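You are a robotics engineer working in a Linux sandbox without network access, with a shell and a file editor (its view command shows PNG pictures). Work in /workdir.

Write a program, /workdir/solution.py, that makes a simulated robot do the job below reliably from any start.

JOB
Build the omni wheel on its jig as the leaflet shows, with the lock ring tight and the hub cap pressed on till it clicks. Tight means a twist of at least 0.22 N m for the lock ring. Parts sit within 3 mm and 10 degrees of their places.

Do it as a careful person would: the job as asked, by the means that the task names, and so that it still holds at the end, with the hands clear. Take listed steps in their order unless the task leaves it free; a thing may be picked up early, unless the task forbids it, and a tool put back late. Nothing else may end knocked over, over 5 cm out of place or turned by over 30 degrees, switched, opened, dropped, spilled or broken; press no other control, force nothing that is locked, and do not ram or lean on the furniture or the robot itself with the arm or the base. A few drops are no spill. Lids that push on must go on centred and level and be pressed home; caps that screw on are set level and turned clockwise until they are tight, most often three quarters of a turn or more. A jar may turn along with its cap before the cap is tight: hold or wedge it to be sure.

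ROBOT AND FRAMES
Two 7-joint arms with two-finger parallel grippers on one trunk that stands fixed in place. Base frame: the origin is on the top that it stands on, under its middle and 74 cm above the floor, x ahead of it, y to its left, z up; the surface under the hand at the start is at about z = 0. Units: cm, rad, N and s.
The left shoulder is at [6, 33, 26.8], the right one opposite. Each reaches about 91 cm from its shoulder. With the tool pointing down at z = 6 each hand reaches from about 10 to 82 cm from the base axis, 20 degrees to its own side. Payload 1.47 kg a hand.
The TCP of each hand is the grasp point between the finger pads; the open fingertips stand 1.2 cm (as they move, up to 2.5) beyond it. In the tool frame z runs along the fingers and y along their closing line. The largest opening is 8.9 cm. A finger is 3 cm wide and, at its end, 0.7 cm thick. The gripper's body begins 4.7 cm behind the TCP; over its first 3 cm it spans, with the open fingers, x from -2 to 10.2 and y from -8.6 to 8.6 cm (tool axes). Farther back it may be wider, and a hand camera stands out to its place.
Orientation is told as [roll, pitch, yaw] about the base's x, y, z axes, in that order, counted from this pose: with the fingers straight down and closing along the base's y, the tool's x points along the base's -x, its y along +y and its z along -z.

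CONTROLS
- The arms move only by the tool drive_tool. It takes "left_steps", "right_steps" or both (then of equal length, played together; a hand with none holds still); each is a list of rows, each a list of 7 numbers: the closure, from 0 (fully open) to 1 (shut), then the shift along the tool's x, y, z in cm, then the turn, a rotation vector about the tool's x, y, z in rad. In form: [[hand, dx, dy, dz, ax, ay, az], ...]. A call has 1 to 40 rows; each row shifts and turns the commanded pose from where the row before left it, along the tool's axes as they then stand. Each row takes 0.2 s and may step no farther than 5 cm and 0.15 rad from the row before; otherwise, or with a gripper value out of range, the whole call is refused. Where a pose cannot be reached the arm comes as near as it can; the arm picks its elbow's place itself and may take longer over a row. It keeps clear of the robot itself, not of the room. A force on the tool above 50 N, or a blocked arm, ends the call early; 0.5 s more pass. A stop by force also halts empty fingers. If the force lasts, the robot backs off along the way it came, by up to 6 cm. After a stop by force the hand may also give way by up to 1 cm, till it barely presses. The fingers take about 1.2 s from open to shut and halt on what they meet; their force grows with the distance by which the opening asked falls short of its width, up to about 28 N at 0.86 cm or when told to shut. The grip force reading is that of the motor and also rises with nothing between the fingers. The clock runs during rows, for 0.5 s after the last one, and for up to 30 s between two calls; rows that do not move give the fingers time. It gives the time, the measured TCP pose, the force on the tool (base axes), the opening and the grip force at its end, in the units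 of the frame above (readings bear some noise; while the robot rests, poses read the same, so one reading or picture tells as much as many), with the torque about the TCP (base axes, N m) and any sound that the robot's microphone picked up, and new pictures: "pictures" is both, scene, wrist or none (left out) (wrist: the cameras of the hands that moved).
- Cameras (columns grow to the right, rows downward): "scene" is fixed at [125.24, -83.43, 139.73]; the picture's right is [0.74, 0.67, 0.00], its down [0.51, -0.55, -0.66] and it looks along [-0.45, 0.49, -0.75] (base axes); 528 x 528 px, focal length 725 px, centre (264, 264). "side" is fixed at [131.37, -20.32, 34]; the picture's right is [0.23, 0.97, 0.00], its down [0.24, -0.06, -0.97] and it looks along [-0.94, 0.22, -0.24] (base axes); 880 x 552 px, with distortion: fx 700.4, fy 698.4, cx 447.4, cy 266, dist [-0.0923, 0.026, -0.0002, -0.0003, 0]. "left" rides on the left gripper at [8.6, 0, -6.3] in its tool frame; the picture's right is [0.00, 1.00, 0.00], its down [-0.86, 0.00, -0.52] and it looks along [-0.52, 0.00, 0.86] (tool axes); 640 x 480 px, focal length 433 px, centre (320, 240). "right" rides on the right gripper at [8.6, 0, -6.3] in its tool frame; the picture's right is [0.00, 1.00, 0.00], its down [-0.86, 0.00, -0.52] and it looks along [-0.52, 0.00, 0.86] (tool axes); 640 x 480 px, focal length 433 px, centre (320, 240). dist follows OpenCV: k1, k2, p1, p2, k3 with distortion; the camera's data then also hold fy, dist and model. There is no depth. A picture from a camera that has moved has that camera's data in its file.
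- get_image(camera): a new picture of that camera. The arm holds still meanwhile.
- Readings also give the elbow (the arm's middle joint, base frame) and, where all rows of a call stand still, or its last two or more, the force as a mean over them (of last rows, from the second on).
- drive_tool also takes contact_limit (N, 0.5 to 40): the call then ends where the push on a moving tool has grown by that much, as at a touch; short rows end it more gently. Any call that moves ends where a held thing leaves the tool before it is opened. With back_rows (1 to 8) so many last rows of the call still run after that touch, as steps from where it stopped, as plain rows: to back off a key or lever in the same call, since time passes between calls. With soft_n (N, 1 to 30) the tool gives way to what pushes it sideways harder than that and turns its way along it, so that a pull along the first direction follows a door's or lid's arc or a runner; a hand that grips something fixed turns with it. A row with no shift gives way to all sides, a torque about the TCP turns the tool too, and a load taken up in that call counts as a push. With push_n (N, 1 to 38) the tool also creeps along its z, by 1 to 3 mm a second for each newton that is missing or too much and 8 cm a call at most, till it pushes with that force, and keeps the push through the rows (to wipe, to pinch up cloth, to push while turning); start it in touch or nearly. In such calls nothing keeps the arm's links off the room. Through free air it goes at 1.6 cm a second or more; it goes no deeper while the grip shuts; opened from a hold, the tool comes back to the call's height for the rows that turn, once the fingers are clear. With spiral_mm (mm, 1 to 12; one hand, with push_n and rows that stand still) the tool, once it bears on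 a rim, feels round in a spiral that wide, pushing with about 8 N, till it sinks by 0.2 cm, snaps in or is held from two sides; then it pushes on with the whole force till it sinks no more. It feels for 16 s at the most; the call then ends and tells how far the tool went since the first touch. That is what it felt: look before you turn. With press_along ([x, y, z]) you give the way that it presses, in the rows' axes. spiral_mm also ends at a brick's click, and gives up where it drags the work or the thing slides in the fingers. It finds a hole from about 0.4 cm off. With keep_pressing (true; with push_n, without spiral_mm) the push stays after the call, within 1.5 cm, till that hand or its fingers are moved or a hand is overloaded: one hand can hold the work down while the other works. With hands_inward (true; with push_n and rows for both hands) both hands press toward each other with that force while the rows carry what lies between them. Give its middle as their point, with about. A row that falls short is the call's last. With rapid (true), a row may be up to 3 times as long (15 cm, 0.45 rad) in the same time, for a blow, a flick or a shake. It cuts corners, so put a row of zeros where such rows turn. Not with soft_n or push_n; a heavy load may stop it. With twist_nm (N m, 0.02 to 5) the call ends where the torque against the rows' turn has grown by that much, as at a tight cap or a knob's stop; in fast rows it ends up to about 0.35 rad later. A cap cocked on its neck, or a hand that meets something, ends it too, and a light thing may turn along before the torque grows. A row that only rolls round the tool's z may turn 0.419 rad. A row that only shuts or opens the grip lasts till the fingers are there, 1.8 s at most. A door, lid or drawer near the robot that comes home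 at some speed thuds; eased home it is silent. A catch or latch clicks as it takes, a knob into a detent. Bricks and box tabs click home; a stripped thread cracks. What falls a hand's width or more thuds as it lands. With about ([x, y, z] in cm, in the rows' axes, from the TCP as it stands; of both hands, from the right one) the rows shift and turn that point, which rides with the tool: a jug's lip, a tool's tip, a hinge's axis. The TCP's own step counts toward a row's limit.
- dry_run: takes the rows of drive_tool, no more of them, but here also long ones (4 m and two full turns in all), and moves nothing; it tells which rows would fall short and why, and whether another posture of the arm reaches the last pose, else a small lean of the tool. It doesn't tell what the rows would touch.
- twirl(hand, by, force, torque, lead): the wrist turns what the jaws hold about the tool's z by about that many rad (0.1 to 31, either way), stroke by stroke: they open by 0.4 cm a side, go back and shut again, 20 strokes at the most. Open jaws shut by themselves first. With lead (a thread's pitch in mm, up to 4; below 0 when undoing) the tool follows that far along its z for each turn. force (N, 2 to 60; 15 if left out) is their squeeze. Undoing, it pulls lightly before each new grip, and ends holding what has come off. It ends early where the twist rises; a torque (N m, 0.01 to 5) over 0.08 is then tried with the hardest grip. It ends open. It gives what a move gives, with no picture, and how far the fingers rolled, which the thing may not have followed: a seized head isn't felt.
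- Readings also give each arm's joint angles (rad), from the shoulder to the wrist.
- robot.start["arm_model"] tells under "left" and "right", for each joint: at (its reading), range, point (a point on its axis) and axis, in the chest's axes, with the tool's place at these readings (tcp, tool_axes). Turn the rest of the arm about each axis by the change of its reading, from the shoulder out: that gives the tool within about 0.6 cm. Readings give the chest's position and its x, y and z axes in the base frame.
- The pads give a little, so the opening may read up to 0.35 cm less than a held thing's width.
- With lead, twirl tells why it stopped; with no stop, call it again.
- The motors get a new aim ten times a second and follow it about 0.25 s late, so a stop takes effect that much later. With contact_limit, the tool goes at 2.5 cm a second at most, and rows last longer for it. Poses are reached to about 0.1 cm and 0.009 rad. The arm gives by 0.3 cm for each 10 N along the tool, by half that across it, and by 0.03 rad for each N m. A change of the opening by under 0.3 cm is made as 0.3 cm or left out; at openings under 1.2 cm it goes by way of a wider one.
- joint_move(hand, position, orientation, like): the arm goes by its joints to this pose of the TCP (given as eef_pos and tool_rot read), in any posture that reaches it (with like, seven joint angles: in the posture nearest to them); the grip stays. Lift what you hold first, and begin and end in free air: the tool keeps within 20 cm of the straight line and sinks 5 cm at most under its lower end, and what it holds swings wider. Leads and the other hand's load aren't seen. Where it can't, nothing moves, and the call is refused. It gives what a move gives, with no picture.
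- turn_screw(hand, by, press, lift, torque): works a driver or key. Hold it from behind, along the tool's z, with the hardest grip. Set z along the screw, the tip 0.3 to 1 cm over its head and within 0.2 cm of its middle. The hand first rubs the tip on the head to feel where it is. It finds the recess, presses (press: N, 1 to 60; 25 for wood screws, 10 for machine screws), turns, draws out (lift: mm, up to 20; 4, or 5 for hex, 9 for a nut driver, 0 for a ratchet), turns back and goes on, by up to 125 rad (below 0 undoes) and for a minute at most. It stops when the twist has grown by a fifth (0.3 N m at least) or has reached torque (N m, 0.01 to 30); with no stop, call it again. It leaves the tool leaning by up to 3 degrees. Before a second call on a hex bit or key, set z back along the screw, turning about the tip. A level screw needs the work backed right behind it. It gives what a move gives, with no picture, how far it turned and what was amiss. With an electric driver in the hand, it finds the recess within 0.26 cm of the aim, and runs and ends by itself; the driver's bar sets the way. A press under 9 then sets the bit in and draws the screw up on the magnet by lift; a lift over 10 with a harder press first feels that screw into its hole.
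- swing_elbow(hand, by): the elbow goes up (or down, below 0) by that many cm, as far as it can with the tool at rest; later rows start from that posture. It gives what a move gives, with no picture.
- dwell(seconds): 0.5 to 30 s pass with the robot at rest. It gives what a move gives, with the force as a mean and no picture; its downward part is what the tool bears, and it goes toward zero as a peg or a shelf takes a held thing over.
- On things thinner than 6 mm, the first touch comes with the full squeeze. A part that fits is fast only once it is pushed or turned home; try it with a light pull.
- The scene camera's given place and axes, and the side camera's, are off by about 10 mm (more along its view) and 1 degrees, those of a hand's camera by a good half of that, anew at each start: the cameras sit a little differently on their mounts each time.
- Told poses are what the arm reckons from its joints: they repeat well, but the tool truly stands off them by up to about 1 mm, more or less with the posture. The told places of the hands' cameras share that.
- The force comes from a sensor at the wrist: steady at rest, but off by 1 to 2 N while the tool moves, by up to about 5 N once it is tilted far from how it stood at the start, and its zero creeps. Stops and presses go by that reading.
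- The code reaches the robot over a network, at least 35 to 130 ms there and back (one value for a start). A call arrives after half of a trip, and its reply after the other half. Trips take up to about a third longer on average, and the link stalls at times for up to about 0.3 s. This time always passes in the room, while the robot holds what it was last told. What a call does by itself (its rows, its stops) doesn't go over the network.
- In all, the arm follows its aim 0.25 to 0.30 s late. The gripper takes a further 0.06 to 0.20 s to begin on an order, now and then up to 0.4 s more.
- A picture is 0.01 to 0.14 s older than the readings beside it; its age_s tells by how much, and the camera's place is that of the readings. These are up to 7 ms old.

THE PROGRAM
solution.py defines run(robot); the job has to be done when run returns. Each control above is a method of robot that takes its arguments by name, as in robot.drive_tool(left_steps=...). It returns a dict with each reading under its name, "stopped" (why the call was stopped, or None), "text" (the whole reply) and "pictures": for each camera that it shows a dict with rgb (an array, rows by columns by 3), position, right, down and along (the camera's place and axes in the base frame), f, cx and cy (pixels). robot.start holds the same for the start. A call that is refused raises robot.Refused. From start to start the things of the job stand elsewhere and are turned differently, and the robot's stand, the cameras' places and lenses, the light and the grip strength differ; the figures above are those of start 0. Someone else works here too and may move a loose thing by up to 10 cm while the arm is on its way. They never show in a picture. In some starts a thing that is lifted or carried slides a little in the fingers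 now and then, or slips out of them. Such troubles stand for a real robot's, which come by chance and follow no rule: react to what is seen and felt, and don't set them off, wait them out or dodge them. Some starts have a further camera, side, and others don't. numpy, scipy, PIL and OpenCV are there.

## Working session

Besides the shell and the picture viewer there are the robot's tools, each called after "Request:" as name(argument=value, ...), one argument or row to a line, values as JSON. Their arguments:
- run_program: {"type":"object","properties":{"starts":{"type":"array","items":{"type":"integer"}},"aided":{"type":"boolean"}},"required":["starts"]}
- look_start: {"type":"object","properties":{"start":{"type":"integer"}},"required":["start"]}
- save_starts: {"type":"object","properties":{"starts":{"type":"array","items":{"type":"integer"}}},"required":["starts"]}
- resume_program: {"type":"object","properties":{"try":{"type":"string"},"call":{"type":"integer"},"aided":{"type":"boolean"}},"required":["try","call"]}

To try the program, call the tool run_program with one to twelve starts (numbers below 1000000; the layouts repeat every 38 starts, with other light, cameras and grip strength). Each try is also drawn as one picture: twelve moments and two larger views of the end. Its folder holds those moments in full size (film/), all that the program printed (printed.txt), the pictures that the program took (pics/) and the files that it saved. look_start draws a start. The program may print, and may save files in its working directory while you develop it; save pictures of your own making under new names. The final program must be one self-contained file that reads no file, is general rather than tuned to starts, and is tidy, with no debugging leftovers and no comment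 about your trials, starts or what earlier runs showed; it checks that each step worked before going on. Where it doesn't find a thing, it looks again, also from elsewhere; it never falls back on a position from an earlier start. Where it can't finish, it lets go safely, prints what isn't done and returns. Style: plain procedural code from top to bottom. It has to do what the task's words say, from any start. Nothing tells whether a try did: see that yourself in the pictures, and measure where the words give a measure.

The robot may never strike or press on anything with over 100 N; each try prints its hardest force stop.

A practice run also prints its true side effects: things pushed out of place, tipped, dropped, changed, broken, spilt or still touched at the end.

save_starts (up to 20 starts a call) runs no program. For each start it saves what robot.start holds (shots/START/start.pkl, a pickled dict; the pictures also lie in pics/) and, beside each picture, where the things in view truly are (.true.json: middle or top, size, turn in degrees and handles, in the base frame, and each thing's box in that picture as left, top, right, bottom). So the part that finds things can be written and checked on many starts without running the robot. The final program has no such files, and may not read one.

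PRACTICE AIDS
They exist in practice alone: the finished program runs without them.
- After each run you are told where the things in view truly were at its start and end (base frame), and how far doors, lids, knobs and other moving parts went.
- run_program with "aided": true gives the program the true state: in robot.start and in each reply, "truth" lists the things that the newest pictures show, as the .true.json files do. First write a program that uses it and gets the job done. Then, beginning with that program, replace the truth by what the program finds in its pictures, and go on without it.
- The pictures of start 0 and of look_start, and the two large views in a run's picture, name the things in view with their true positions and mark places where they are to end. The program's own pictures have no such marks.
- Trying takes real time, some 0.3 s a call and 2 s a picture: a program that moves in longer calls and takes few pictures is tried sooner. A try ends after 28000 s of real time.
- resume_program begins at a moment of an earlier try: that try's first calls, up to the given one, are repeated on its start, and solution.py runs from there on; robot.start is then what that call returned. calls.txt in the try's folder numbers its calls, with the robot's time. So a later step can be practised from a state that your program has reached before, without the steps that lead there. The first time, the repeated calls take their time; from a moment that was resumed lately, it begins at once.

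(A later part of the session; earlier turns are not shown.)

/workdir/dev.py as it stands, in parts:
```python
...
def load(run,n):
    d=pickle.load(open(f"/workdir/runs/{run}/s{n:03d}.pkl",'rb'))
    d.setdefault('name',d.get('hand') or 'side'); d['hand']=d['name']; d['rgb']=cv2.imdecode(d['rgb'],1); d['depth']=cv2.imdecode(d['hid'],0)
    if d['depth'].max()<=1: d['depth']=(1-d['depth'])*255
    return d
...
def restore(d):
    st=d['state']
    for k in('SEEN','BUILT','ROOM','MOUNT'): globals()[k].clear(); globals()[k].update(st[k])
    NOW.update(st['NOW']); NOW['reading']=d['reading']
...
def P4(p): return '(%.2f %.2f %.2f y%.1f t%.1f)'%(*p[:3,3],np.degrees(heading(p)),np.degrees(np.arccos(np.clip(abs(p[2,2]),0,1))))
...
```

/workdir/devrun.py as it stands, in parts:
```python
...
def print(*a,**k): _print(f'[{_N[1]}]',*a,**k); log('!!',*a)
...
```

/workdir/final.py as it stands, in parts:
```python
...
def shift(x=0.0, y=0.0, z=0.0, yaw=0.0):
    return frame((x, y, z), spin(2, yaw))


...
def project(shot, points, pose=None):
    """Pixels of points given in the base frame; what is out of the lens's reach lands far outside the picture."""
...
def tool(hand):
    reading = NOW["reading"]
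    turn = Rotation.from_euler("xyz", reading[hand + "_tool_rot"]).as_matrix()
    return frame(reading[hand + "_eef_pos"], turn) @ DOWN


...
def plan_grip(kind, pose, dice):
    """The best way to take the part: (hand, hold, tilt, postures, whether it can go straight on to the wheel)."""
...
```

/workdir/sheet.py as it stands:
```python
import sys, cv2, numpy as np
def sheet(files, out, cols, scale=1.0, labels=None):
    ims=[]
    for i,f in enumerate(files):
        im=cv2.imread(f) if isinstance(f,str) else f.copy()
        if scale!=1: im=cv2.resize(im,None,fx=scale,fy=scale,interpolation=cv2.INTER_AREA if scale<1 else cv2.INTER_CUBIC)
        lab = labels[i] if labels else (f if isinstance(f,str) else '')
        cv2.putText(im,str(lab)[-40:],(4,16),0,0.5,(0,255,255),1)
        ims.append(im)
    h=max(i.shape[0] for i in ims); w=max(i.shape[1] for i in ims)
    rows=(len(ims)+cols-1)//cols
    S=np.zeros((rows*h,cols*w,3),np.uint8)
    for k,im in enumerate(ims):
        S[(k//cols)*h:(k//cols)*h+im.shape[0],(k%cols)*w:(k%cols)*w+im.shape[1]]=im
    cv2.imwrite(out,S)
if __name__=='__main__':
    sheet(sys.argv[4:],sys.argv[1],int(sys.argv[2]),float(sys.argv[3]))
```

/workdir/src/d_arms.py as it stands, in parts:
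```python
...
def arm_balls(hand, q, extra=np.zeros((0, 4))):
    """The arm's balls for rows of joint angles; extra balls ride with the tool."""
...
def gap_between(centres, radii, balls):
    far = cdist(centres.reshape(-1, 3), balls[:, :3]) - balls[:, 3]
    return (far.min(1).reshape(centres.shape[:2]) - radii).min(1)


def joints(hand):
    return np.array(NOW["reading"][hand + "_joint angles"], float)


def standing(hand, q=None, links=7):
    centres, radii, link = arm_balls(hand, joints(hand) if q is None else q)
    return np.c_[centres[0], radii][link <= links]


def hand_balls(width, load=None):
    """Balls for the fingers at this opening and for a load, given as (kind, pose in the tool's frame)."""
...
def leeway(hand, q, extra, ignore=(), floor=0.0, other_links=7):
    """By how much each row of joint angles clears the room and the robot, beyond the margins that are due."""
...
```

```bash
cd /workdir; ls runs | tail -40; cut -c1-220 runs/022_start11/log.txt | grep -v "^ *fit" | tail -80
```

```text
019_start14
019_start15
019_start16
019_start17
019_start18
019_start19
019_start8
019_start9
020_start20
020_start21
020_start22
020_start23
020_start24
020_start25
020_start26
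020_start27
020_start28
020_start29
020_start30
020_start31
021_start0
021_start1
021_start2
021_start3
021_start32
021_start33
021_start34
021_start35
021_start36
021_start37
021_start5
021_start6
022_start11
022_start13
022_start14
022_start16
022_start24
022_start30
022_start7
022_start8
[0 t=0 r=19] fence (63.70 -32.40 0.00 y-88.4 t0.0) 1.5
[24 t=60 r=96]   fit calibrate jig [3, 4, 5, 6] (36.51 -24.99 0.00 y90.0 t0.2) 0.95  [ 0.24  0.14  0.02  0.23  0.76 -0.76]
[28 t=68 r=119] fence (64.30 -31.80 0.00 y-86.1 t0.0) 1.5
[43 t=90 r=142]   fit calibrate jig [8, 9, 10, 11] (36.41 -25.05 -0.01 y89.9 t0.2) 0.95  [ 0.26 -0.01  0.39 -0.22  0.13  0.13]
[43 t=90 r=146] plan_grip hub (21.79 -30.58 0.00 y0.0 t0.0) left tilt 0.0 direct True q [ 1.38  0.85 -0.08  1.34  0.07  0.96  0.76]
[48 t=101 r=156]   fit locate hub [12] (20.09 -33.08 0.00 y21.7 t0.0) 0.80   err -0.01 -0.08 0.00 yaw -0 
[48 t=101 r=157] plan_grip hub (20.09 -33.08 0.00 y21.7 t0.0) left tilt 0.0 direct True q [ 1.31  0.94  0.09  1.18 -0.08  1.02  2.3 ]
[49 t=104 r=346] !! hub there is no room for the left arm
[49 t=104 r=351] !! hub no hand reaches it
[49 t=104 r=355] !! hub no hand reaches it
[49 t=104 r=357] plan_grip hub (19.83 -33.04 0.00 y0.0 t0.0) right tilt -0.3 direct True q [ 0.94 -0.99 -1.1   3.08 -0.96  1.3   0.31]
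[58 t=148 r=390]   fit locate hub [13] (10.42 -35.13 0.00 y-37.5 t0.0) 0.26   err -9.68 -2.13 0.00 yaw 0 
[58 t=148 r=391]   fit locate hub [13] (10.15 -28.11 0.00 y40.1 t0.0) 0.25   err -9.95 4.89 0.00 yaw 18 
[58 t=148 r=391] !! hub it is not where it seemed to be
[58 t=148 r=394] !! hub no hand reaches it
[58 t=148 r=398] !! hub no hand reaches it
[58 t=148 r=401] plan_grip lock ring (27.87 -35.21 0.00 y0.0 t0.0) left tilt 0.0 direct True q [ 1.26  1.21 -0.    0.73  0.    1.21  1.78]
[66 t=170 r=418]   fit locate lock ring [14] (28.20 -35.21 0.00 y0.0 t0.0) 0.89   err 0.00 0.09 0.00 
[66 t=170 r=420] plan_grip lock ring (28.20 -35.21 0.00 y0.0 t0.0) right tilt 0.0 direct True q [ 0.36 -0.4  -0.67  3.09 -0.6   0.45  1.33]
[76 t=186 r=434]   fit take lock ring [14, 15] (28.37 -35.06 -0.35 y0.0 t0.0) 0.28   err 0.17 0.24 -0.35 
[76 t=186 r=434]   fit take lock ring [15] (28.28 -35.28 0.00 y0.0 t0.0) 0.67   err 0.08 0.02 0.00 
[81 t=193 r=440]   fit take lock ring [16] (28.28 -35.28 0.00 y0.0 t0.0) 0.00   err 3.08 -3.88 0.00 
[81 t=193 r=440] !! lock ring the grip is not right
[83 t=196 r=448] plan_grip lock ring (27.95 -35.32 0.00 y0.0 t0.0) right tilt 0.0 direct True q [ 0.42 -0.44 -0.77  3.09 -0.7   0.48  1.38]
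[87 t=201 r=455]   fit locate lock ring [17] (25.26 -31.42 0.00 y0.0 t0.0) 0.97   err 0.06 -0.02 0.00 
[87 t=201 r=457] plan_grip lock ring (25.26 -31.42 0.00 y0.0 t0.0) left tilt 0.0 direct True q [ 1.28  0.94 -0.    1.21  0.    0.99  1.8 ]
[96 t=218 r=474]   fit take lock ring [17, 18] (25.32 -31.52 0.17 y0.0 t0.0) 0.51   err 0.12 -0.12 0.17 
[96 t=218 r=474]   fit take lock ring [18] (25.18 -31.39 0.00 y0.0 t0.0) 0.88   err -0.02 0.01 0.00 
[101 t=224 r=480]   fit take lock ring [19] (25.11 -31.32 0.00 y0.0 t0.0) 0.67   err -0.09 -0.02 0.00 
[101 t=224 r=480]   fit seen_in_hand lock ring [19] (25.21 -31.27 0.11 y0.0 t1.7) 0.71   err 0.01 0.03 0.11 
[101 t=224 r=480]   fit seen_in_hand lock ring [19] (25.20 -31.27 0.10 y-0.0 t1.6) 0.73   err 0.00 0.03 0.10 
[102 t=226 r=482] !! lock ring there is no room for the left arm
[106 t=229 r=487]   fit seen_in_hand lock ring [20] (26.06 -27.72 9.04 y0.0 t1.6) 0.76   err -0.04 -0.02 0.04 
[106 t=229 r=487]   fit seen_in_hand lock ring [20] (26.07 -27.71 9.04 y0.0 t1.5) 0.75   err -0.03 -0.01 0.04 
[106 t=229 r=487] check_load [-0.    0.   -0.01  0.    0.   -0.  ] w 4.55
[109 t=234 r=495]     drive_tool {'contact_limit': 3} (26.06 -27.74 2.62 y30.1 t0.2) F [0.0, 0.2, 0.3] T [0.02, 0.01, -0.02] stopped in row 8 (left hand): touch
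[111 t=237 r=500] plan_grip lock ring (26.04 -27.69 0.00 y-0.0 t0.0) left tilt 0.0 direct True q [ 1.25  0.82  0.    1.44 -0.    0.88  1.78]
[115 t=242 r=505]   fit locate lock ring [21] (26.08 -27.71 0.00 y0.0 t0.0) 0.92   err -0.02 -0.01 0.00 
[115 t=242 r=507] plan_grip lock ring (26.08 -27.71 0.00 y0.0 t0.0) left tilt 0.0 direct True q [ 1.25  0.82  0.    1.44 -0.    0.88  1.77]
[120 t=249 r=514]   fit take lock ring [21, 22] (26.06 -27.70 -0.03 y0.0 t0.0) 0.88   err -0.04 -0.00 -0.03 
[120 t=249 r=514]   fit take lock ring [22] (26.08 -27.68 0.00 y0.0 t0.0) 0.84   err -0.02 0.02 0.00 
[125 t=255 r=522]   fit take lock ring [23] (26.08 -27.71 0.00 y0.0 t0.0) 0.71   err -0.02 -0.01 0.00 
[125 t=255 r=522]   fit seen_in_hand lock ring [23] (26.16 -27.65 0.11 y0.0 t2.2) 0.71   err 0.06 0.05 0.11 
[125 t=255 r=522]   fit seen_in_hand lock ring [23] (26.17 -27.65 0.11 y0.0 t2.3) 0.70   err 0.07 0.05 0.11 
[128 t=262 r=530]     drive_tool {} (25.81 -35.16 13.67 y-88.4 t0.3) F [0.2, 0.0, -0.4] T [0.01, 0.03, -0.02] heard: thud
[131 t=268 r=535] !! lock ring the left hand fell short
[133 t=268 r=553] !! lock ring no hand reaches it
[142 t=292 r=588] !! lock ring no hand reaches it
[147 t=307 r=612] !! lock ring no hand reaches it
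[147 t=307 r=613] plan_grip hub cap (42.65 -46.95 0.00 y0.0 t0.0) right tilt 0.0 direct True q [-0.36  0.15 -0.    2.54  0.    0.45  2.25]
[152 t=327 r=627]   fit locate hub cap [32] (42.79 -47.07 0.00 y0.0 t0.0) 0.99   err -0.01 -0.07 0.00 
[152 t=327 r=629] plan_grip hub cap (42.79 -47.07 0.00 y0.0 t0.0) right tilt 0.0 direct True q [-0.37  0.16  0.    2.53 -0.    0.46  2.25]
[157 t=333 r=634]   fit take hub cap [32, 33] (42.82 -47.07 -0.07 y0.0 t0.0) 0.99   err 0.02 -0.07 -0.07 
[157 t=333 r=634]   fit take hub cap [33] (42.79 -47.10 0.00 y0.0 t0.0) 0.98   err -0.01 -0.10 0.00 
[162 t=339 r=640]   fit take hub cap [34] (42.81 -47.10 0.00 y0.0 t0.0) 0.86   err 0.01 -0.00 0.00 
[162 t=339 r=640]   fit seen_in_hand hub cap [34] (42.74 -47.13 0.09 y-0.0 t0.2) 0.92   err -0.06 -0.03 0.09 
[162 t=339 r=640]   fit seen_in_hand hub cap [34] (42.72 -47.14 0.10 y-0.0 t0.5) 0.92   err -0.08 -0.04 0.10 
[166 t=346 r=649]     drive_tool {} (28.21 2.72 14.30 y48.8 t68.3) F [0.6, -1.6, -1.2] T [0.08, 0.21, -0.26] heard: thud
[167 t=350 r=653]     dwell {} (28.20 2.70 14.31 y48.7 t68.4) F [0.6, -1.8, -1.3] T [0.09, 0.22, -0.29] heard: thud, thud
[179 t=364 r=666] DROP hub cap aim [29.4 -5. ] [35, 36, 37] [{'name': 'hub cap', 'centre': [63.5, 27.0, -72.6], 'size': [2.8, 2.8, 1.5], 'yaw': -64.0, 'tilt': 90, 'foot_top_z': [-74.4, -70.8]}]
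[181 t=367 r=668] !! hub cap no hand gets a look at it
[205 t=397 r=718] plan_grip hub cap (32.43 -49.52 0.00 y0.0 t0.0) right tilt 0.0 direct True q [-0.56 -0.06  0.    2.82  0.    0.39  2.06]
[209 t=410 r=728]   fit locate hub cap [52] (29.82 -43.25 0.00 y0.0 t0.0) 0.28  
[209 t=410 r=728]   fit locate hub cap [52] (24.30 -43.23 0.00 y0.0 t0.0) 0.17  
[209 t=410 r=728] !! hub cap it is not where it seemed to be
[225 t=426 r=760] plan_grip hub cap (32.86 -43.04 0.00 y0.0 t0.0) right tilt 0.0 direct True q [-0.36 -0.14  0.    2.9   0.    0.38  2.26]
[229 t=439 r=768]   fit locate hub cap [62] (33.08 -43.18 0.00 y0.0 t0.0) 0.22  
[229 t=439 r=768]   fit locate hub cap [62] (25.33 -43.23 0.00 y0.0 t0.0) 0.17  
[229 t=439 r=768] !! hub cap it is not where it seemed to be
[271 t=490 r=842] plan_grip hub cap (-12.59 16.61 0.00 y0.0 t0.0) left tilt 0.0 direct True q [ 2.42 -0.27  0.    3.03  0.    0.38 -1.77]
[278 t=510 r=861] !! hub cap it is not where it seemed to be
```

```bash
cd /workdir; cat > /tmp/a1.py <<'E'
exec(open('/workdir/dev.py').read())
import time
d=load('022_start11',12); restore(d)
print(joints('left'),joints('right'),P4(tool('left')),P4(tool('right')))
print(leeway('right',joints('right')[None],hand_balls(OPEN),floor=FLIGHT), leeway('left',joints('left')[None],hand_balls(OPEN),floor=FLIGHT))
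pose=shift(20.09,-33.08,0,np.radians(21.7))
r=plan_grip('hub',pose,lambda:0); hand,hold,tilt,postures,direct=r
print(postures)
print(leeway('left',postures,hand_balls(5.4),floor=-1))
post=np.vstack([np.linspace(joints(hand), postures[0], 8), postures])
centres, radii, _ = arm_balls(hand, post, hand_balls(OPEN))
other='right'
def room(q): return gap_between(centres, radii, standing(other, q)[ARM_LINK >= 2]).min()
print(room(joints(other)))
folds = np.array([(q1, q2, 0, q4, 0, np.pi - q2 - q4, 1.6 * np.sign(joints(other)[6])) for q1 in np.arange(-2.4, 2.41, 0.2)
                      for q2, q4 in ((-0.45, 1.1), (-0.45, 1.75), (-0.1, 2.0), (0.2, 1.8))])
L=leeway(other, folds, hand_balls(OPEN), floor=12)
for q,l in zip(folds,L):
    if l>1: print(q,'%.1f %.1f'%(l,room(q)))
ims=[cv2.resize(d['rgb'][:,:,::-1],None,fx=1,fy=1)]
import glob
print(sorted(glob.glob('runs/022_start11/*'))[:20])
E
python3 /tmp/a1.py; ls runs/022_start11/film | head -20
```

```text
[ 1.379  0.735 -0.075  1.267  0.056  1.14   0.775] [-2.327  0.201 -0.079  1.798  0.017  1.145  1.588] (21.75 -30.59 13.08 y-30.0 t0.0) (-32.95 -68.79 22.63 y131.0 t0.1)
[0.235] [0.235]
[[ 1.297  0.834  0.109  1.101 -0.086  1.21   2.303]
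 [ 1.301  0.877  0.097  1.157 -0.083  1.111  2.303]
 [ 1.306  0.937  0.087  1.183 -0.082  1.025  2.303]]
[-4.735 -2.254 -2.21 ]
-2.2265401608997863
[ 0.    -0.45   0.     1.1    0.     2.492  1.6  ] 1.6 0.5
[ 0.    -0.45   0.     1.75   0.     1.842  1.6  ] 1.6 0.5
[ 0.2   -0.45   0.     1.1    0.     2.492  1.6  ] 3.0 2.0
[ 0.2   -0.45   0.     1.75   0.     1.842  1.6  ] 3.0 2.0
[ 0.2   -0.1    0.     2.     0.     1.242  1.6  ] 1.2 2.0
[ 0.4   -0.45   0.     1.1    0.     2.492  1.6  ] 4.4 3.5
[ 0.4   -0.45   0.     1.75   0.     1.842  1.6  ] 1.8 3.5
[ 0.4   -0.1    0.     2.     0.     1.242  1.6  ] 2.6 3.5
[ 0.6   -0.45   0.     1.1    0.     2.492  1.6  ] 5.7 4.9
[ 0.6   -0.1    0.     2.     0.     1.242  1.6  ] 3.6 4.5
[ 0.8   -0.45   0.     1.1    0.     2.492  1.6  ] 6.8 6.2
[ 1.    -0.45   0.     1.1    0.     2.492  1.6  ] 7.8 7.3
[ 1.2   -0.45   0.     1.1    0.     2.492  1.6  ] 8.4 8.3
[ 1.4   -0.45   0.     1.1    0.     2.492  1.6  ] 8.1 8.5
[ 1.6   -0.45   0.     1.1    0.     2.492  1.6  ] 7.4 7.5
[ 1.8   -0.45   0.     1.1    0.     2.492  1.6  ] 6.2 6.2
[ 2.    -0.45   0.     1.1    0.     2.492  1.6  ] 4.7 4.7
[ 2.2   -0.45   0.     1.1    0.     2.492  1.6  ] 3.1 3.2
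[ 2.4   -0.45   0.     1.1    0.     2.492  1.6  ] 1.6 1.7
['runs/022_start11/calls.txt', 'runs/022_start11/film', 'runs/022_start11/film.png', 'runs/022_start11/log.txt', 'runs/022_start11/pics', 'runs/022_start11/printed.txt', 'runs/022_start11/s001.pkl', 'runs/022_start11/s002.pkl', 'runs/022_start11/s003.pkl', 'runs/022_start11/s004.pkl', 'runs/022_start11/s005.pkl', 'runs/022_start11/s006.pkl', 'runs/022_start11/s007.pkl', 'runs/022_start11/s008.pkl', 'runs/022_start11/s009.pkl', 'runs/022_start11/s010.pkl', 'runs/022_start11/s011.pkl', 'runs/022_start11/s012.pkl', 'runs/022_start11/s013.pkl', 'runs/022_start11/s014.pkl']
00_0s.png
01_51s.png
02_89s.png
03_187s.png
04_262s.png
05_343s.png
06_397s.png
07_461s.png
08_521s.png
09_548s.png
10_568s.png
11_579s.png
```

```bash
cd /workdir; grep -H DROP runs/022*/log.txt | cut -c1-330; grep -H "left the tool" runs/0{18,19,20,21,22}*/log.txt | cut -c1-200
```

```text
runs/022_start11/log.txt:[179 t=364 r=666] DROP hub cap aim [29.4 -5. ] [35, 36, 37] [{'name': 'hub cap', 'centre': [63.5, 27.0, -72.6], 'size': [2.8, 2.8, 1.5], 'yaw': -64.0, 'tilt': 90, 'foot_top_z': [-74.4, -70.8]}]
runs/022_start13/log.txt:[69 t=169 r=302] DROP hub aim [36.2 -8.3] [14, 15, 16] [{'name': 'wheel hub', 'centre': [4.5, -12.9, 1.6], 'size': [4.3, 4.3, 5.6], 'yaw': 75.0, 'tilt': 108, 'foot_top_z': [-2.1, 5.4]}]
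runs/022_start13/log.txt:[83 t=190 r=321] DROP hub aim [4.5, -12.9] [17, 18, 19] [{'name': 'wheel hub', 'centre': [4.5, -12.9, 1.6], 'size': [4.3, 4.3, 5.6], 'yaw': 75.0, 'tilt': 108, 'foot_top_z': [-2.1, 5.4]}]
runs/022_start13/log.txt:[123 t=273 r=431] DROP lock ring aim [35.8 -2.7] [24, 25, 26] [{'name': 'lock ring', 'centre': [34.8, 3.2, 1.3], 'size': [4.6, 4.6, 1.1], 'yaw': 92.0, 'tilt': 20, 'foot_top_z': [-0.3, 2.9]}]
runs/022_start13/log.txt:[133 t=286 r=444] DROP lock ring aim [34.8, 3.2] [27, 28, 29] [{'name': 'lock ring', 'centre': [34.8, 3.2, 1.3], 'size': [4.6, 4.6, 1.1], 'yaw': 92.0, 'tilt': 20, 'foot_top_z': [-0.3, 2.9]}]
runs/022_start13/log.txt:[164 t=332 r=497] DROP hub cap aim [ 43.8 -15.6] [33, 34, 35] [{'name': 'hub cap', 'centre': [37.7, -11.9, 1.4], 'size': [2.8, 2.8, 1.5], 'yaw': 41.0, 'tilt': 90, 'foot_top_z': [-0.6, 3.4]}]
runs/022_start13/log.txt:[174 t=345 r=507] DROP hub cap aim [37.7, -11.9] [36, 37, 38] [{'name': 'hub cap', 'centre': [37.7, -11.9, 1.4], 'size': [2.8, 2.8, 1.5], 'yaw': 41.0, 'tilt': 90, 'foot_top_z': [-0.6, 3.4]}]
runs/022_start14/log.txt:[92 t=206 r=319] DROP hub aim [ 28.6 -26.5] [19, 20, 21] [{'name': 'wheel hub', 'centre': [23.7, -25.8, 2.8], 'size': [4.3, 4.3, 5.6], 'yaw': -108.0, 'tilt': 0, 'foot_top_z': [0.0, 5.6]}]
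runs/022_start14/log.txt:[121 t=251 r=370] DROP lock ring aim [ 28.4 -24.4] [25, 26, 27] [{'name': 'lock ring', 'centre': [22.5, -35.9, 0.6], 'size': [4.6, 4.6, 1.1], 'yaw': -28.0, 'tilt': 180, 'foot_top_z': [0.0, 1.1]}]
runs/022_start14/log.txt:[130 t=265 r=385] DROP lock ring aim [22.5, -35.9] [28, 29] [{'name': 'lock ring', 'centre': [22.5, -35.9, 0.6], 'size': [4.6, 4.6, 1.1], 'yaw': -28.0, 'tilt': 180, 'foot_top_z': [0.0, 1.1]}]
runs/022_start14/log.txt:[164 t=320 r=444] DROP hub cap aim [ 31.8 -43.8] [33, 34, 35] [{'name': 'hub cap', 'centre': [36.1, -41.7, 0.8], 'size': [2.8, 2.8, 1.5], 'yaw': 116.0, 'tilt': 180, 'foot_top_z': [0.0, 1.5]}]
runs/022_start16/log.txt:[125 t=213 r=328] DROP lock ring aim [53.4 -5.5] [33, 34, 35] [{'name': 'lock ring', 'centre': [42.6, 3.3, 0.6], 'size': [4.6, 4.6, 1.1], 'yaw': 124.0, 'tilt': 180, 'foot_top_z': [0.0, 1.1]}]
runs/022_start16/log.txt:[135 t=224 r=340] DROP lock ring aim [42.6, 3.3] [36, 37, 38] [{'name': 'lock ring', 'centre': [42.6, 3.3, 0.6], 'size': [4.6, 4.6, 1.1], 'yaw': 124.0, 'tilt': 180, 'foot_top_z': [0.0, 1.1]}]
runs/022_start24/log.txt:[68 t=139 r=220] DROP hub aim [ 34.5 -17. ] [14, 15, 16] [{'name': 'wheel hub', 'centre': [23.0, -16.1, 1.6], 'size': [4.3, 4.3, 5.6], 'yaw': 84.0, 'tilt': 108, 'foot_top_z': [-2.1, 5.4]}]
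runs/022_start24/log.txt:[78 t=150 r=230] DROP hub aim [23.0, -16.1] [17, 18, 19] [{'name': 'wheel hub', 'centre': [23.0, -16.1, 1.6], 'size': [4.3, 4.3, 5.6], 'yaw': 84.0, 'tilt': 108, 'foot_top_z': [-2.1, 5.4]}]
runs/022_start24/log.txt:[109 t=192 r=276] DROP lock ring aim [31.8 -3.7] [23, 24, 25] [{'name': 'lock ring', 'centre': [28.0, -13.1, 0.6], 'size': [4.6, 4.6, 1.1], 'yaw': 114.0, 'tilt': 180, 'foot_top_z': [0.0, 1.1]}]
runs/022_start24/log.txt:[119 t=203 r=288] DROP lock ring aim [28.0, -13.1] [26, 27, 28] [{'name': 'lock ring', 'centre': [28.0, -13.1, 0.6], 'size': [4.6, 4.6, 1.1], 'yaw': 114.0, 'tilt': 180, 'foot_top_z': [0.0, 1.1]}]
runs/022_start24/log.txt:[151 t=248 r=339] DROP hub cap aim [ 18.6 -15.9] [32, 33, 34] [{'name': 'hub cap', 'centre': [17.3, -24.2, 0.8], 'size': [2.8, 2.8, 1.5], 'yaw': -68.0, 'tilt': 180, 'foot_top_z': [0.0, 1.5]}]
runs/022_start24/log.txt:[161 t=259 r=351] DROP hub cap aim [17.3, -24.2] [35, 36, 37] [{'name': 'hub cap', 'centre': [17.3, -24.2, 0.8], 'size': [2.8, 2.8, 1.5], 'yaw': -68.0, 'tilt': 180, 'foot_top_z': [0.0, 1.5]}]
runs/022_start30/log.txt:[66 t=132 r=190] DROP hub aim [44.6 -5.2] [14, 15, 16] [{'name': 'wheel hub', 'centre': [54.4, 0.3, 1.6], 'size': [4.3, 4.3, 5.6], 'yaw': 53.0, 'tilt': 108, 'foot_top_z': [-1.9, 5.2]}]
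runs/022_start30/log.txt:[76 t=147 r=204] DROP hub aim [54.4, 0.3] [17, 18, 19] [{'name': 'wheel hub', 'centre': [54.4, 0.3, 1.6], 'size': [4.3, 4.3, 5.6], 'yaw': 53.0, 'tilt': 108, 'foot_top_z': [-1.9, 5.2]}]
runs/022_start30/log.txt:[109 t=199 r=266] DROP lock ring aim [39.2 12.7] [23, 24, 25] [{'name': 'lock ring', 'centre': [44.2, 5.5, 2.2], 'size': [4.6, 4.6, 1.1], 'yaw': -79.0, 'tilt': 90, 'foot_top_z': [-0.6, 5.0]}]
runs/022_start30/log.txt:[119 t=214 r=282] DROP lock ring aim [44.2, 5.5] [26, 27, 28] [{'name': 'lock ring', 'centre': [44.2, 5.5, 2.2], 'size': [4.6, 4.6, 1.1], 'yaw': -79.0, 'tilt': 90, 'foot_top_z': [-0.6, 5.0]}]
runs/022_start30/log.txt:[153 t=266 r=339] DROP hub cap aim [ 50.3 -26.9] [32, 33, 34] [{'name': 'hub cap', 'centre': [58.2, -46.8, 0.8], 'size': [2.8, 2.8, 1.5], 'yaw': 153.0, 'tilt': 0, 'foot_top_z': [0.0, 1.5]}]
runs/022_start30/log.txt:[171 t=294 r=365] DROP hub cap aim [58.2, -46.8] [36, 37, 38] [{'name': 'hub cap', 'centre': [58.2, -46.8, 0.8], 'size': [2.8, 2.8, 1.5], 'yaw': 153.0, 'tilt': 0, 'foot_top_z': [0.0, 1.5]}]
runs/022_start7/log.txt:[116 t=223 r=294] DROP lock ring aim [26.3 -3. ] [23, 24, 25] [{'name': 'lock ring', 'centre': [22.8, -10.2, 0.6], 'size': [4.6, 4.6, 1.1], 'yaw': -107.0, 'tilt': 180, 'foot_top_z': [0.0, 1.1]}]
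runs/022_start7/log.txt:[126 t=235 r=306] DROP lock ring aim [22.8, -10.2] [26, 27, 28] [{'name': 'lock ring', 'centre': [22.8, -10.2, 0.6], 'size': [4.6, 4.6, 1.1], 'yaw': -107.0, 'tilt': 180, 'foot_top_z': [0.0, 1.1]}]
runs/022_start7/log.txt:[157 t=283 r=359] DROP hub cap aim [ 31.8 -16.6] [32, 33, 34] [{'name': 'hub cap', 'centre': [36.3, -19.6, 0.8], 'size': [2.8, 2.8, 1.5], 'yaw': 36.0, 'tilt': 180, 'foot_top_z': [0.0, 1.5]}]
runs/022_start7/log.txt:[167 t=295 r=370] DROP hub cap aim [36.3, -19.6] [35, 36, 37] [{'name': 'hub cap', 'centre': [36.3, -19.6, 0.8], 'size': [2.8, 2.8, 1.5], 'yaw': 36.0, 'tilt': 180, 'foot_top_z': [0.0, 1.5]}]
runs/022_start8/log.txt:[95 t=174 r=239] DROP hub aim [66.4 18.5] [18, 19, 20] [{'name': 'wheel hub', 'centre': [63.7, 18.8, 2.8], 'size': [4.3, 4.3, 5.6], 'yaw': -38.0, 'tilt': 0, 'foot_top_z': [0.0, 5.6]}]
runs/022_start8/log.txt:[170 t=291 r=374] DROP lock ring aim [ 56.8 -10.3] [31, 32, 33] [{'name': 'lock ring', 'centre': [60.0, 0.0, 1.1], 'size': [4.6, 4.6, 1.1], 'yaw': 127.0, 'tilt': 14, 'foot_top_z': [-0.2, 2.4]}]
runs/022_start8/log.txt:[180 t=305 r=388] DROP lock ring aim [60.0, 0.0] [34, 35, 36] [{'name': 'lock ring', 'centre': [60.0, 0.0, 1.1], 'size': [4.6, 4.6, 1.1], 'yaw': 127.0, 'tilt': 14, 'foot_top_z': [-0.2, 2.4]}]
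runs/022_start8/log.txt:[209 t=354 r=447] DROP hub cap aim [59.8 -4.4] [40, 41, 42] [{'name': 'hub cap', 'centre': [59.9, 6.0, 0.8], 'size': [2.8, 2.8, 1.5], 'yaw': 161.0, 'tilt': 180, 'foot_top_z': [0.0, 1.5]}]
runs/022_start8/log.txt:[219 t=369 r=462] DROP hub cap aim [59.9, 6.0] [43, 44, 45] [{'name': 'hub cap', 'centre': [59.9, 6.0, 0.8], 'size': [2.8, 2.8, 1.5], 'yaw': 161.0, 'tilt': 180, 'foot_top_z': [0.0, 1.5]}]
runs/018_start7/log.txt:[365 t=507 r=563]     drive_tool {} (49.99 -24.56 11.60 y-90.3 t0.1) F [0.0, -0.8, 0.3] T [0.15, -0.01, 0.0] stopped in row 4 (right hand): the held thing left the tool
runs/019_start10/log.txt:[105 t=292 r=590]     joint_move {} (17.64 -3.57 15.06 y77.4 t0.7) F [-0.2, 0.1, -0.2] T [0.0, -0.03, 0.01] heard: thud | stopped (left hand): the held thing left the tool
runs/019_start15/log.txt:[98 t=173 r=259]     joint_move {} (31.54 -25.17 14.23 y119.9 t0.0) F [-0.1, 0.2, 0.4] T [-0.04, -0.01, 0.0] stopped (right hand): the held thing left the tool
runs/019_start15/log.txt:[100 t=176 r=262]     joint_move {} (31.53 -25.17 14.23 y119.9 t0.0) F [0.0, 0.2, 0.5] T [-0.04, -0.01, 0.0] stopped (right hand): the held thing left the tool
runs/019_start17/log.txt:[238 t=417 r=2129]     drive_tool {'contact_limit': 4} (39.92 -9.47 8.78 y102.1 t0.1) F [-0.4, 0.1, 1.6] T [-0.03, -0.06, 0.0] stopped in row 9 (right hand): the held thing le
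runs/020_start21/log.txt:[95 t=181 r=331]     joint_move {} (28.04 -16.79 15.61 y-54.8 t0.5) F [-0.9, -0.4, -2.4] T [0.04, -0.09, 0.0] stopped (right hand): the held thing left the tool
runs/020_start22/log.txt:[425 t=651 r=912]     drive_tool {} (27.38 25.05 11.92 y164.6 t0.1) F [0.5, -0.2, 0.2] T [0.04, 0.06, 0.01] stopped in row 4 (right hand): the held thing left the tool
runs/020_start22/log.txt:[443 t=675 r=937]     joint_move {} (32.69 -12.05 15.92 y152.3 t0.2) F [-0.1, -0.1, -0.8] T [0.02, -0.01, 0.01] stopped (right hand): the held thing left the tool
runs/020_start27/log.txt:[56 t=114 r=260]     joint_move {} (31.70 -24.77 13.85 y60.9 t0.2) F [0.1, 0.0, 0.4] T [-0.02, 0.03, 0.0] stopped (left hand): the held thing left the tool
runs/021_start0/log.txt:[84 t=136 r=232]     joint_move {} (36.92 -1.31 15.93 y106.0 t0.2) F [-0.5, 0.6, 0.0] T [-0.1, -0.07, -0.01] heard: thud | stopped (right hand): the held thing left the tool
runs/021_start3/log.txt:[109 t=191 r=282]     joint_move {} (49.91 -6.35 14.27 y-89.6 t0.3) F [0.1, 0.2, 0.1] T [-0.05, 0.04, 0.02] stopped (left hand): the held thing left the tool
runs/021_start37/log.txt:[90 t=156 r=244]     joint_move {} (36.36 -17.10 14.92 y-56.7 t1.0) F [-1.0, -0.4, 0.1] T [0.05, -0.06, -0.01] stopped (left hand): the held thing left the tool
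runs/022_start16/log.txt:[52 t=106 r=165]     joint_move {} (41.62 7.68 14.24 y-58.7 t1.6) F [-1.2, -1.7, 0.6] T [0.14, -0.1, -0.01] heard: thud | stopped (left hand): the held thing left the tool
runs/022_start7/log.txt:[53 t=114 r=168]     drive_tool {} (28.11 -14.64 13.04 y74.0 t0.3) F [0.4, 0.0, 0.0] T [0.01, 0.05, -0.01] stopped in row 4 (left hand): the held thing left the tool
runs/022_start8/log.txt:[110 t=196 r=266]     drive_tool {} (27.50 15.43 11.58 y-60.0 t0.2) F [-0.3, 0.0, -0.2] T [-0.01, -0.04, 0.0] stopped in row 4 (right hand): the held thing left the tool
```

```bash
cd /workdir; grep -n "left the tool" -A12 runs/020_start27/log.txt runs/022_start16/log.txt runs/022_start7/log.txt runs/022_start8/log.txt | cut -c1-200 | head -70; cat > /tmp/a2.py <<'E'
exec(open('/workdir/dev.py').read())
ims=[]
for run,ns in (('022_start13',[17,18,19]),('022_start24',[17,18,19]),('022_start30',[17,18,19]),('022_start14',[19,20,21])):
    for n in ns:
        s=load(run,n); restore(s)
        t=[x for x in load(run,ns[-1])['reading']['truth'] if x['name']=='wheel hub'][0]
        u,v=project(s,np.array([t['centre']]))[0]
        ims.append(cv2.resize(cv2.getRectSubPix(s['rgb'][:,:,::-1].copy(),(200,200),(float(u),float(v))),None,fx=1.5,fy=1.5))
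sheet(ims,'/tmp/a.png',4)
E
python3 /tmp/a2.py
```

```text
runs/020_start27/log.txt:13:[56 t=114 r=260]     joint_move {} (31.70 -24.77 13.85 y60.9 t0.2) F [0.1, 0.0, 0.4] T [-0.02, 0.03, 0.0] stopped (left hand): the held thing left the tool
runs/020_start27/log.txt-14-[56 t=114 r=260] !! hub: it slipped out of the fingers
runs/020_start27/log.txt-15-[66 t=130 r=270]   fit judge hub [14, 15, 16] (31.48 -24.81 2.72 y100.9 t6.9) 0.19   err 6.98 -16.01 4.32 yaw -26 tilt 108 
runs/020_start27/log.txt-16-[66 t=130 r=270] judge hub False None
runs/020_start27/log.txt-17-[66 t=130 r=270] !! hub: it isn't home
runs/020_start27/log.txt-18-[66 t=130 r=271] plan_grip hub (31.69 -24.74 0.00 y0.0 t0.0) left tilt 0.0 direct True q [ 1.15  0.77  0.    1.49 -0.    0.89 -0.42]
runs/020_start27/log.txt-19-[70 t=134 r=278] !! hub: it is not where it seemed to be
runs/020_start27/log.txt-20-[72 t=134 r=315] !! hub: no hand reaches it
runs/020_start27/log.txt-21-[72 t=134 r=316] plan_grip hub (25.31 -11.02 0.00 y0.0 t0.0) left tilt 0.0 direct True q [ 1.16  0.34  0.    2.2  -0.    0.6   0.63]
runs/020_start27/log.txt-22-[76 t=150 r=327]   fit locate hub [20] (24.45 -8.50 0.00 y16.4 t0.0) 0.38   err -0.05 0.30 1.60 yaw 9 tilt 108 
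runs/020_start27/log.txt-23-[76 t=150 r=327] !! hub: it is not where it seemed to be
runs/020_start27/log.txt-24-[76 t=150 r=328] plan_grip hub (25.52 -9.36 0.00 y0.0 t0.0) left tilt 0.0 direct True q [ 1.14  0.3  -0.    2.26  0.    0.58  0.62]
runs/020_start27/log.txt-25-[80 t=155 r=335]   fit locate hub [21] (24.72 -8.48 0.00 y-2.2 t0.0) 0.39   err 0.22 0.32 1.60 yaw -9 tilt 108 
--
runs/022_start16/log.txt:13:[52 t=106 r=165]     joint_move {} (41.62 7.68 14.24 y-58.7 t1.6) F [-1.2, -1.7, 0.6] T [0.14, -0.1, -0.01] heard: thud | stopped (left hand): the held thing left the tool
runs/022_start16/log.txt-14-[52 t=106 r=165] !! hub it slipped out of the fingers
runs/022_start16/log.txt-15-[53 t=108 r=167] plan_grip hub (41.69 7.80 0.00 y0.0 t0.0) right tilt 0.0 direct True q [ 0.85  0.5  -0.    1.94  0.    0.7  -1.77]
runs/022_start16/log.txt-16-[60 t=119 r=180]   fit locate hub [14] (47.95 17.25 0.00 y-12.4 t0.0) 0.15   err -1.25 -2.75 2.00 yaw 1 tilt 108 
runs/022_start16/log.txt-17-[60 t=119 r=180] !! hub it is not where it seemed to be
runs/022_start16/log.txt-18-[60 t=119 r=181] plan_grip hub (48.77 16.58 0.00 y0.0 t0.0) right tilt 0.0 direct True q [ 0.86  0.85  0.    1.34 -0.    0.95 -1.76]
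runs/022_start16/log.txt-19-[64 t=125 r=189]   fit locate hub [15] (49.12 19.89 0.00 y24.2 t0.0) 0.29   err -0.08 -0.11 2.00 yaw -23 tilt 108 
runs/022_start16/log.txt-20-[64 t=125 r=189] !! hub it is not where it seemed to be
runs/022_start16/log.txt-21-[64 t=125 r=191] plan_grip hub (49.49 19.19 0.00 y0.0 t0.0) left tilt 0.0 direct True q [ 0.31  0.28  0.    2.3  -0.    0.57 -1.26]
runs/022_start16/log.txt-22-[70 t=136 r=203]   fit locate hub [16] (49.23 18.47 0.00 y-0.6 t0.0) 0.21   err 0.03 -1.53 2.00 yaw 12 tilt 108 
runs/022_start16/log.txt-23-[70 t=136 r=203] !! hub it is not where it seemed to be
runs/022_start16/log.txt-24-[70 t=136 r=205] plan_grip hub (49.23 18.48 0.00 y0.0 t0.0) left tilt 0.0 direct True q [ 0.32  0.28  0.    2.3  -0.    0.57 -1.25]
runs/022_start16/log.txt-25-[74 t=142 r=212]   fit locate hub [17] (49.35 18.43 0.00 y-14.0 t0.0) 0.27   err 0.15 -1.57 2.00 yaw -1 tilt 108 
--
runs/022_start7/log.txt:13:[53 t=114 r=168]     drive_tool {} (28.11 -14.64 13.04 y74.0 t0.3) F [0.4, 0.0, 0.0] T [0.01, 0.05, -0.01] stopped in row 4 (left hand): the held thing left the tool
runs/022_start7/log.txt-14-[53 t=114 r=168] !! hub it slipped out of the fingers
runs/022_start7/log.txt-15-[54 t=117 r=170] plan_grip hub (28.06 -14.65 0.00 y0.0 t0.0) right tilt 0.0 direct True q [ 0.69 -0.19  0.    2.9  -0.    0.43 -1.92]
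runs/022_start7/log.txt-16-[61 t=129 r=184] !! hub it is not where it seemed to be
runs/022_start7/log.txt-17-[63 t=129 r=192] plan_grip hub (20.52 -11.55 0.00 y0.0 t0.0) right tilt 0.0 direct True q [ 0.98 -0.29 -0.    2.99 -0.    0.44 -1.64]
runs/022_start7/log.txt-18-[67 t=138 r=201]   fit locate hub [17] (21.49 -12.04 0.00 y-16.4 t0.0) 0.33   err 0.59 0.06 2.00 yaw 24 tilt 108 
runs/022_start7/log.txt-19-[67 t=138 r=201] !! hub it is not where it seemed to be
runs/022_start7/log.txt-20-[67 t=138 r=203] plan_grip hub (21.65 -11.84 0.00 y0.0 t0.0) left tilt 0.0 direct True q [ 1.24  0.33  0.    2.22 -0.    0.59  1.76]
runs/022_start7/log.txt-21-[76 t=156 r=218]   fit locate hub [18] (22.43 -11.98 0.00 y-23.5 t0.0) 0.17   err 1.53 0.12 2.00 yaw 17 tilt 108 
runs/022_start7/log.txt-22-[76 t=156 r=218] !! hub it is not where it seemed to be
runs/022_start7/log.txt-23-[76 t=156 r=220] plan_grip hub (21.88 -12.15 0.00 y0.0 t0.0) left tilt 0.0 direct True q [ 1.23  0.34 -0.    2.21  0.    0.6   1.76]
runs/022_start7/log.txt-24-[80 t=162 r=226]   fit locate hub [19] (22.26 -12.04 0.00 y-22.1 t0.0) 0.19   err 1.36 0.06 2.00 yaw 18 tilt 108 
runs/022_start7/log.txt-25-[80 t=162 r=226] !! hub it is not where it seemed to be
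--
runs/022_start8/log.txt:36:[110 t=196 r=266]     drive_tool {} (27.50 15.43 11.58 y-60.0 t0.2) F [-0.3, 0.0, -0.2] T [-0.01, -0.04, 0.0] stopped in row 4 (right hand): the held thing left the tool
runs/022_start8/log.txt-37-[110 t=196 r=266] !! lock ring it slipped out of the fingers
runs/022_start8/log.txt-38-[111 t=198 r=270] plan_grip lock ring (27.48 15.43 0.00 y0.0 t0.0) right tilt 0.0 direct True q [ 1.15  0.5   0.    2.   -0.    0.64  2.2 ]
runs/022_start8/log.txt-39-[115 t=204 r=275]   fit locate lock ring [24] (27.35 15.32 0.00 y0.0 t0.0) 0.95   err 0.05 -0.18 0.00 
runs/022_start8/log.txt-40-[115 t=204 r=277] plan_grip lock ring (27.35 15.32 0.00 y0.0 t0.0) right tilt 0.0 direct True q [ 1.15  0.5  -0.    2.01  0.    0.64  2.2 ]
runs/022_start8/log.txt-41-[120 t=210 r=283]   fit take lock ring [24, 25] (27.35 15.32 -0.01 y0.0 t0.0) 0.88   err 0.05 -0.18 -0.01 
runs/022_start8/log.txt-42-[120 t=210 r=283]   fit take lock ring [25] (27.36 15.32 0.00 y0.0 t0.0) 0.85   err 0.06 -0.18 0.00 
runs/022_start8/log.txt-43-[125 t=217 r=291]   fit take lock ring [26] (27.36 15.32 0.00 y0.0 t0.0) 0.71   err 0.06 -0.18 0.00 
runs/022_start8/log.txt-44-[125 t=217 r=291]   fit seen_in_hand lock ring [26] (27.40 15.20 0.12 y0.0 t1.8) 0.71   err 0.10 -0.30 0.12 
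runs/022_start8/log.txt-45-[125 t=217 r=291]   fit seen_in_hand lock ring [26] (27.40 15.20 0.11 y0.0 t1.8) 0.73   err 0.10 -0.30 0.11 
runs/022_start8/log.txt-46-[127 t=221 r=297] refused right [ 1.12  0.38 -0.02  1.74 -0.19  1.19  0.79] [ 1.1   0.85  0.    1.33 -0.64  2.   -2.65] [-0.8   0.2  -0.    1.8   0.    1.14 -1.6 ]
runs/022_start8/log.txt-47-[127 t=221 r=297] !! lock ring joint_move was refused: it found no way there; nothing moved
runs/022_start8/log.txt-48-[131 t=225 r=303]   fit seen_in_hand lock ring [27] (46.66 3.11 9.04 y60.2 t1.4) 0.68   err 0.06 -0.09 0.04 
```

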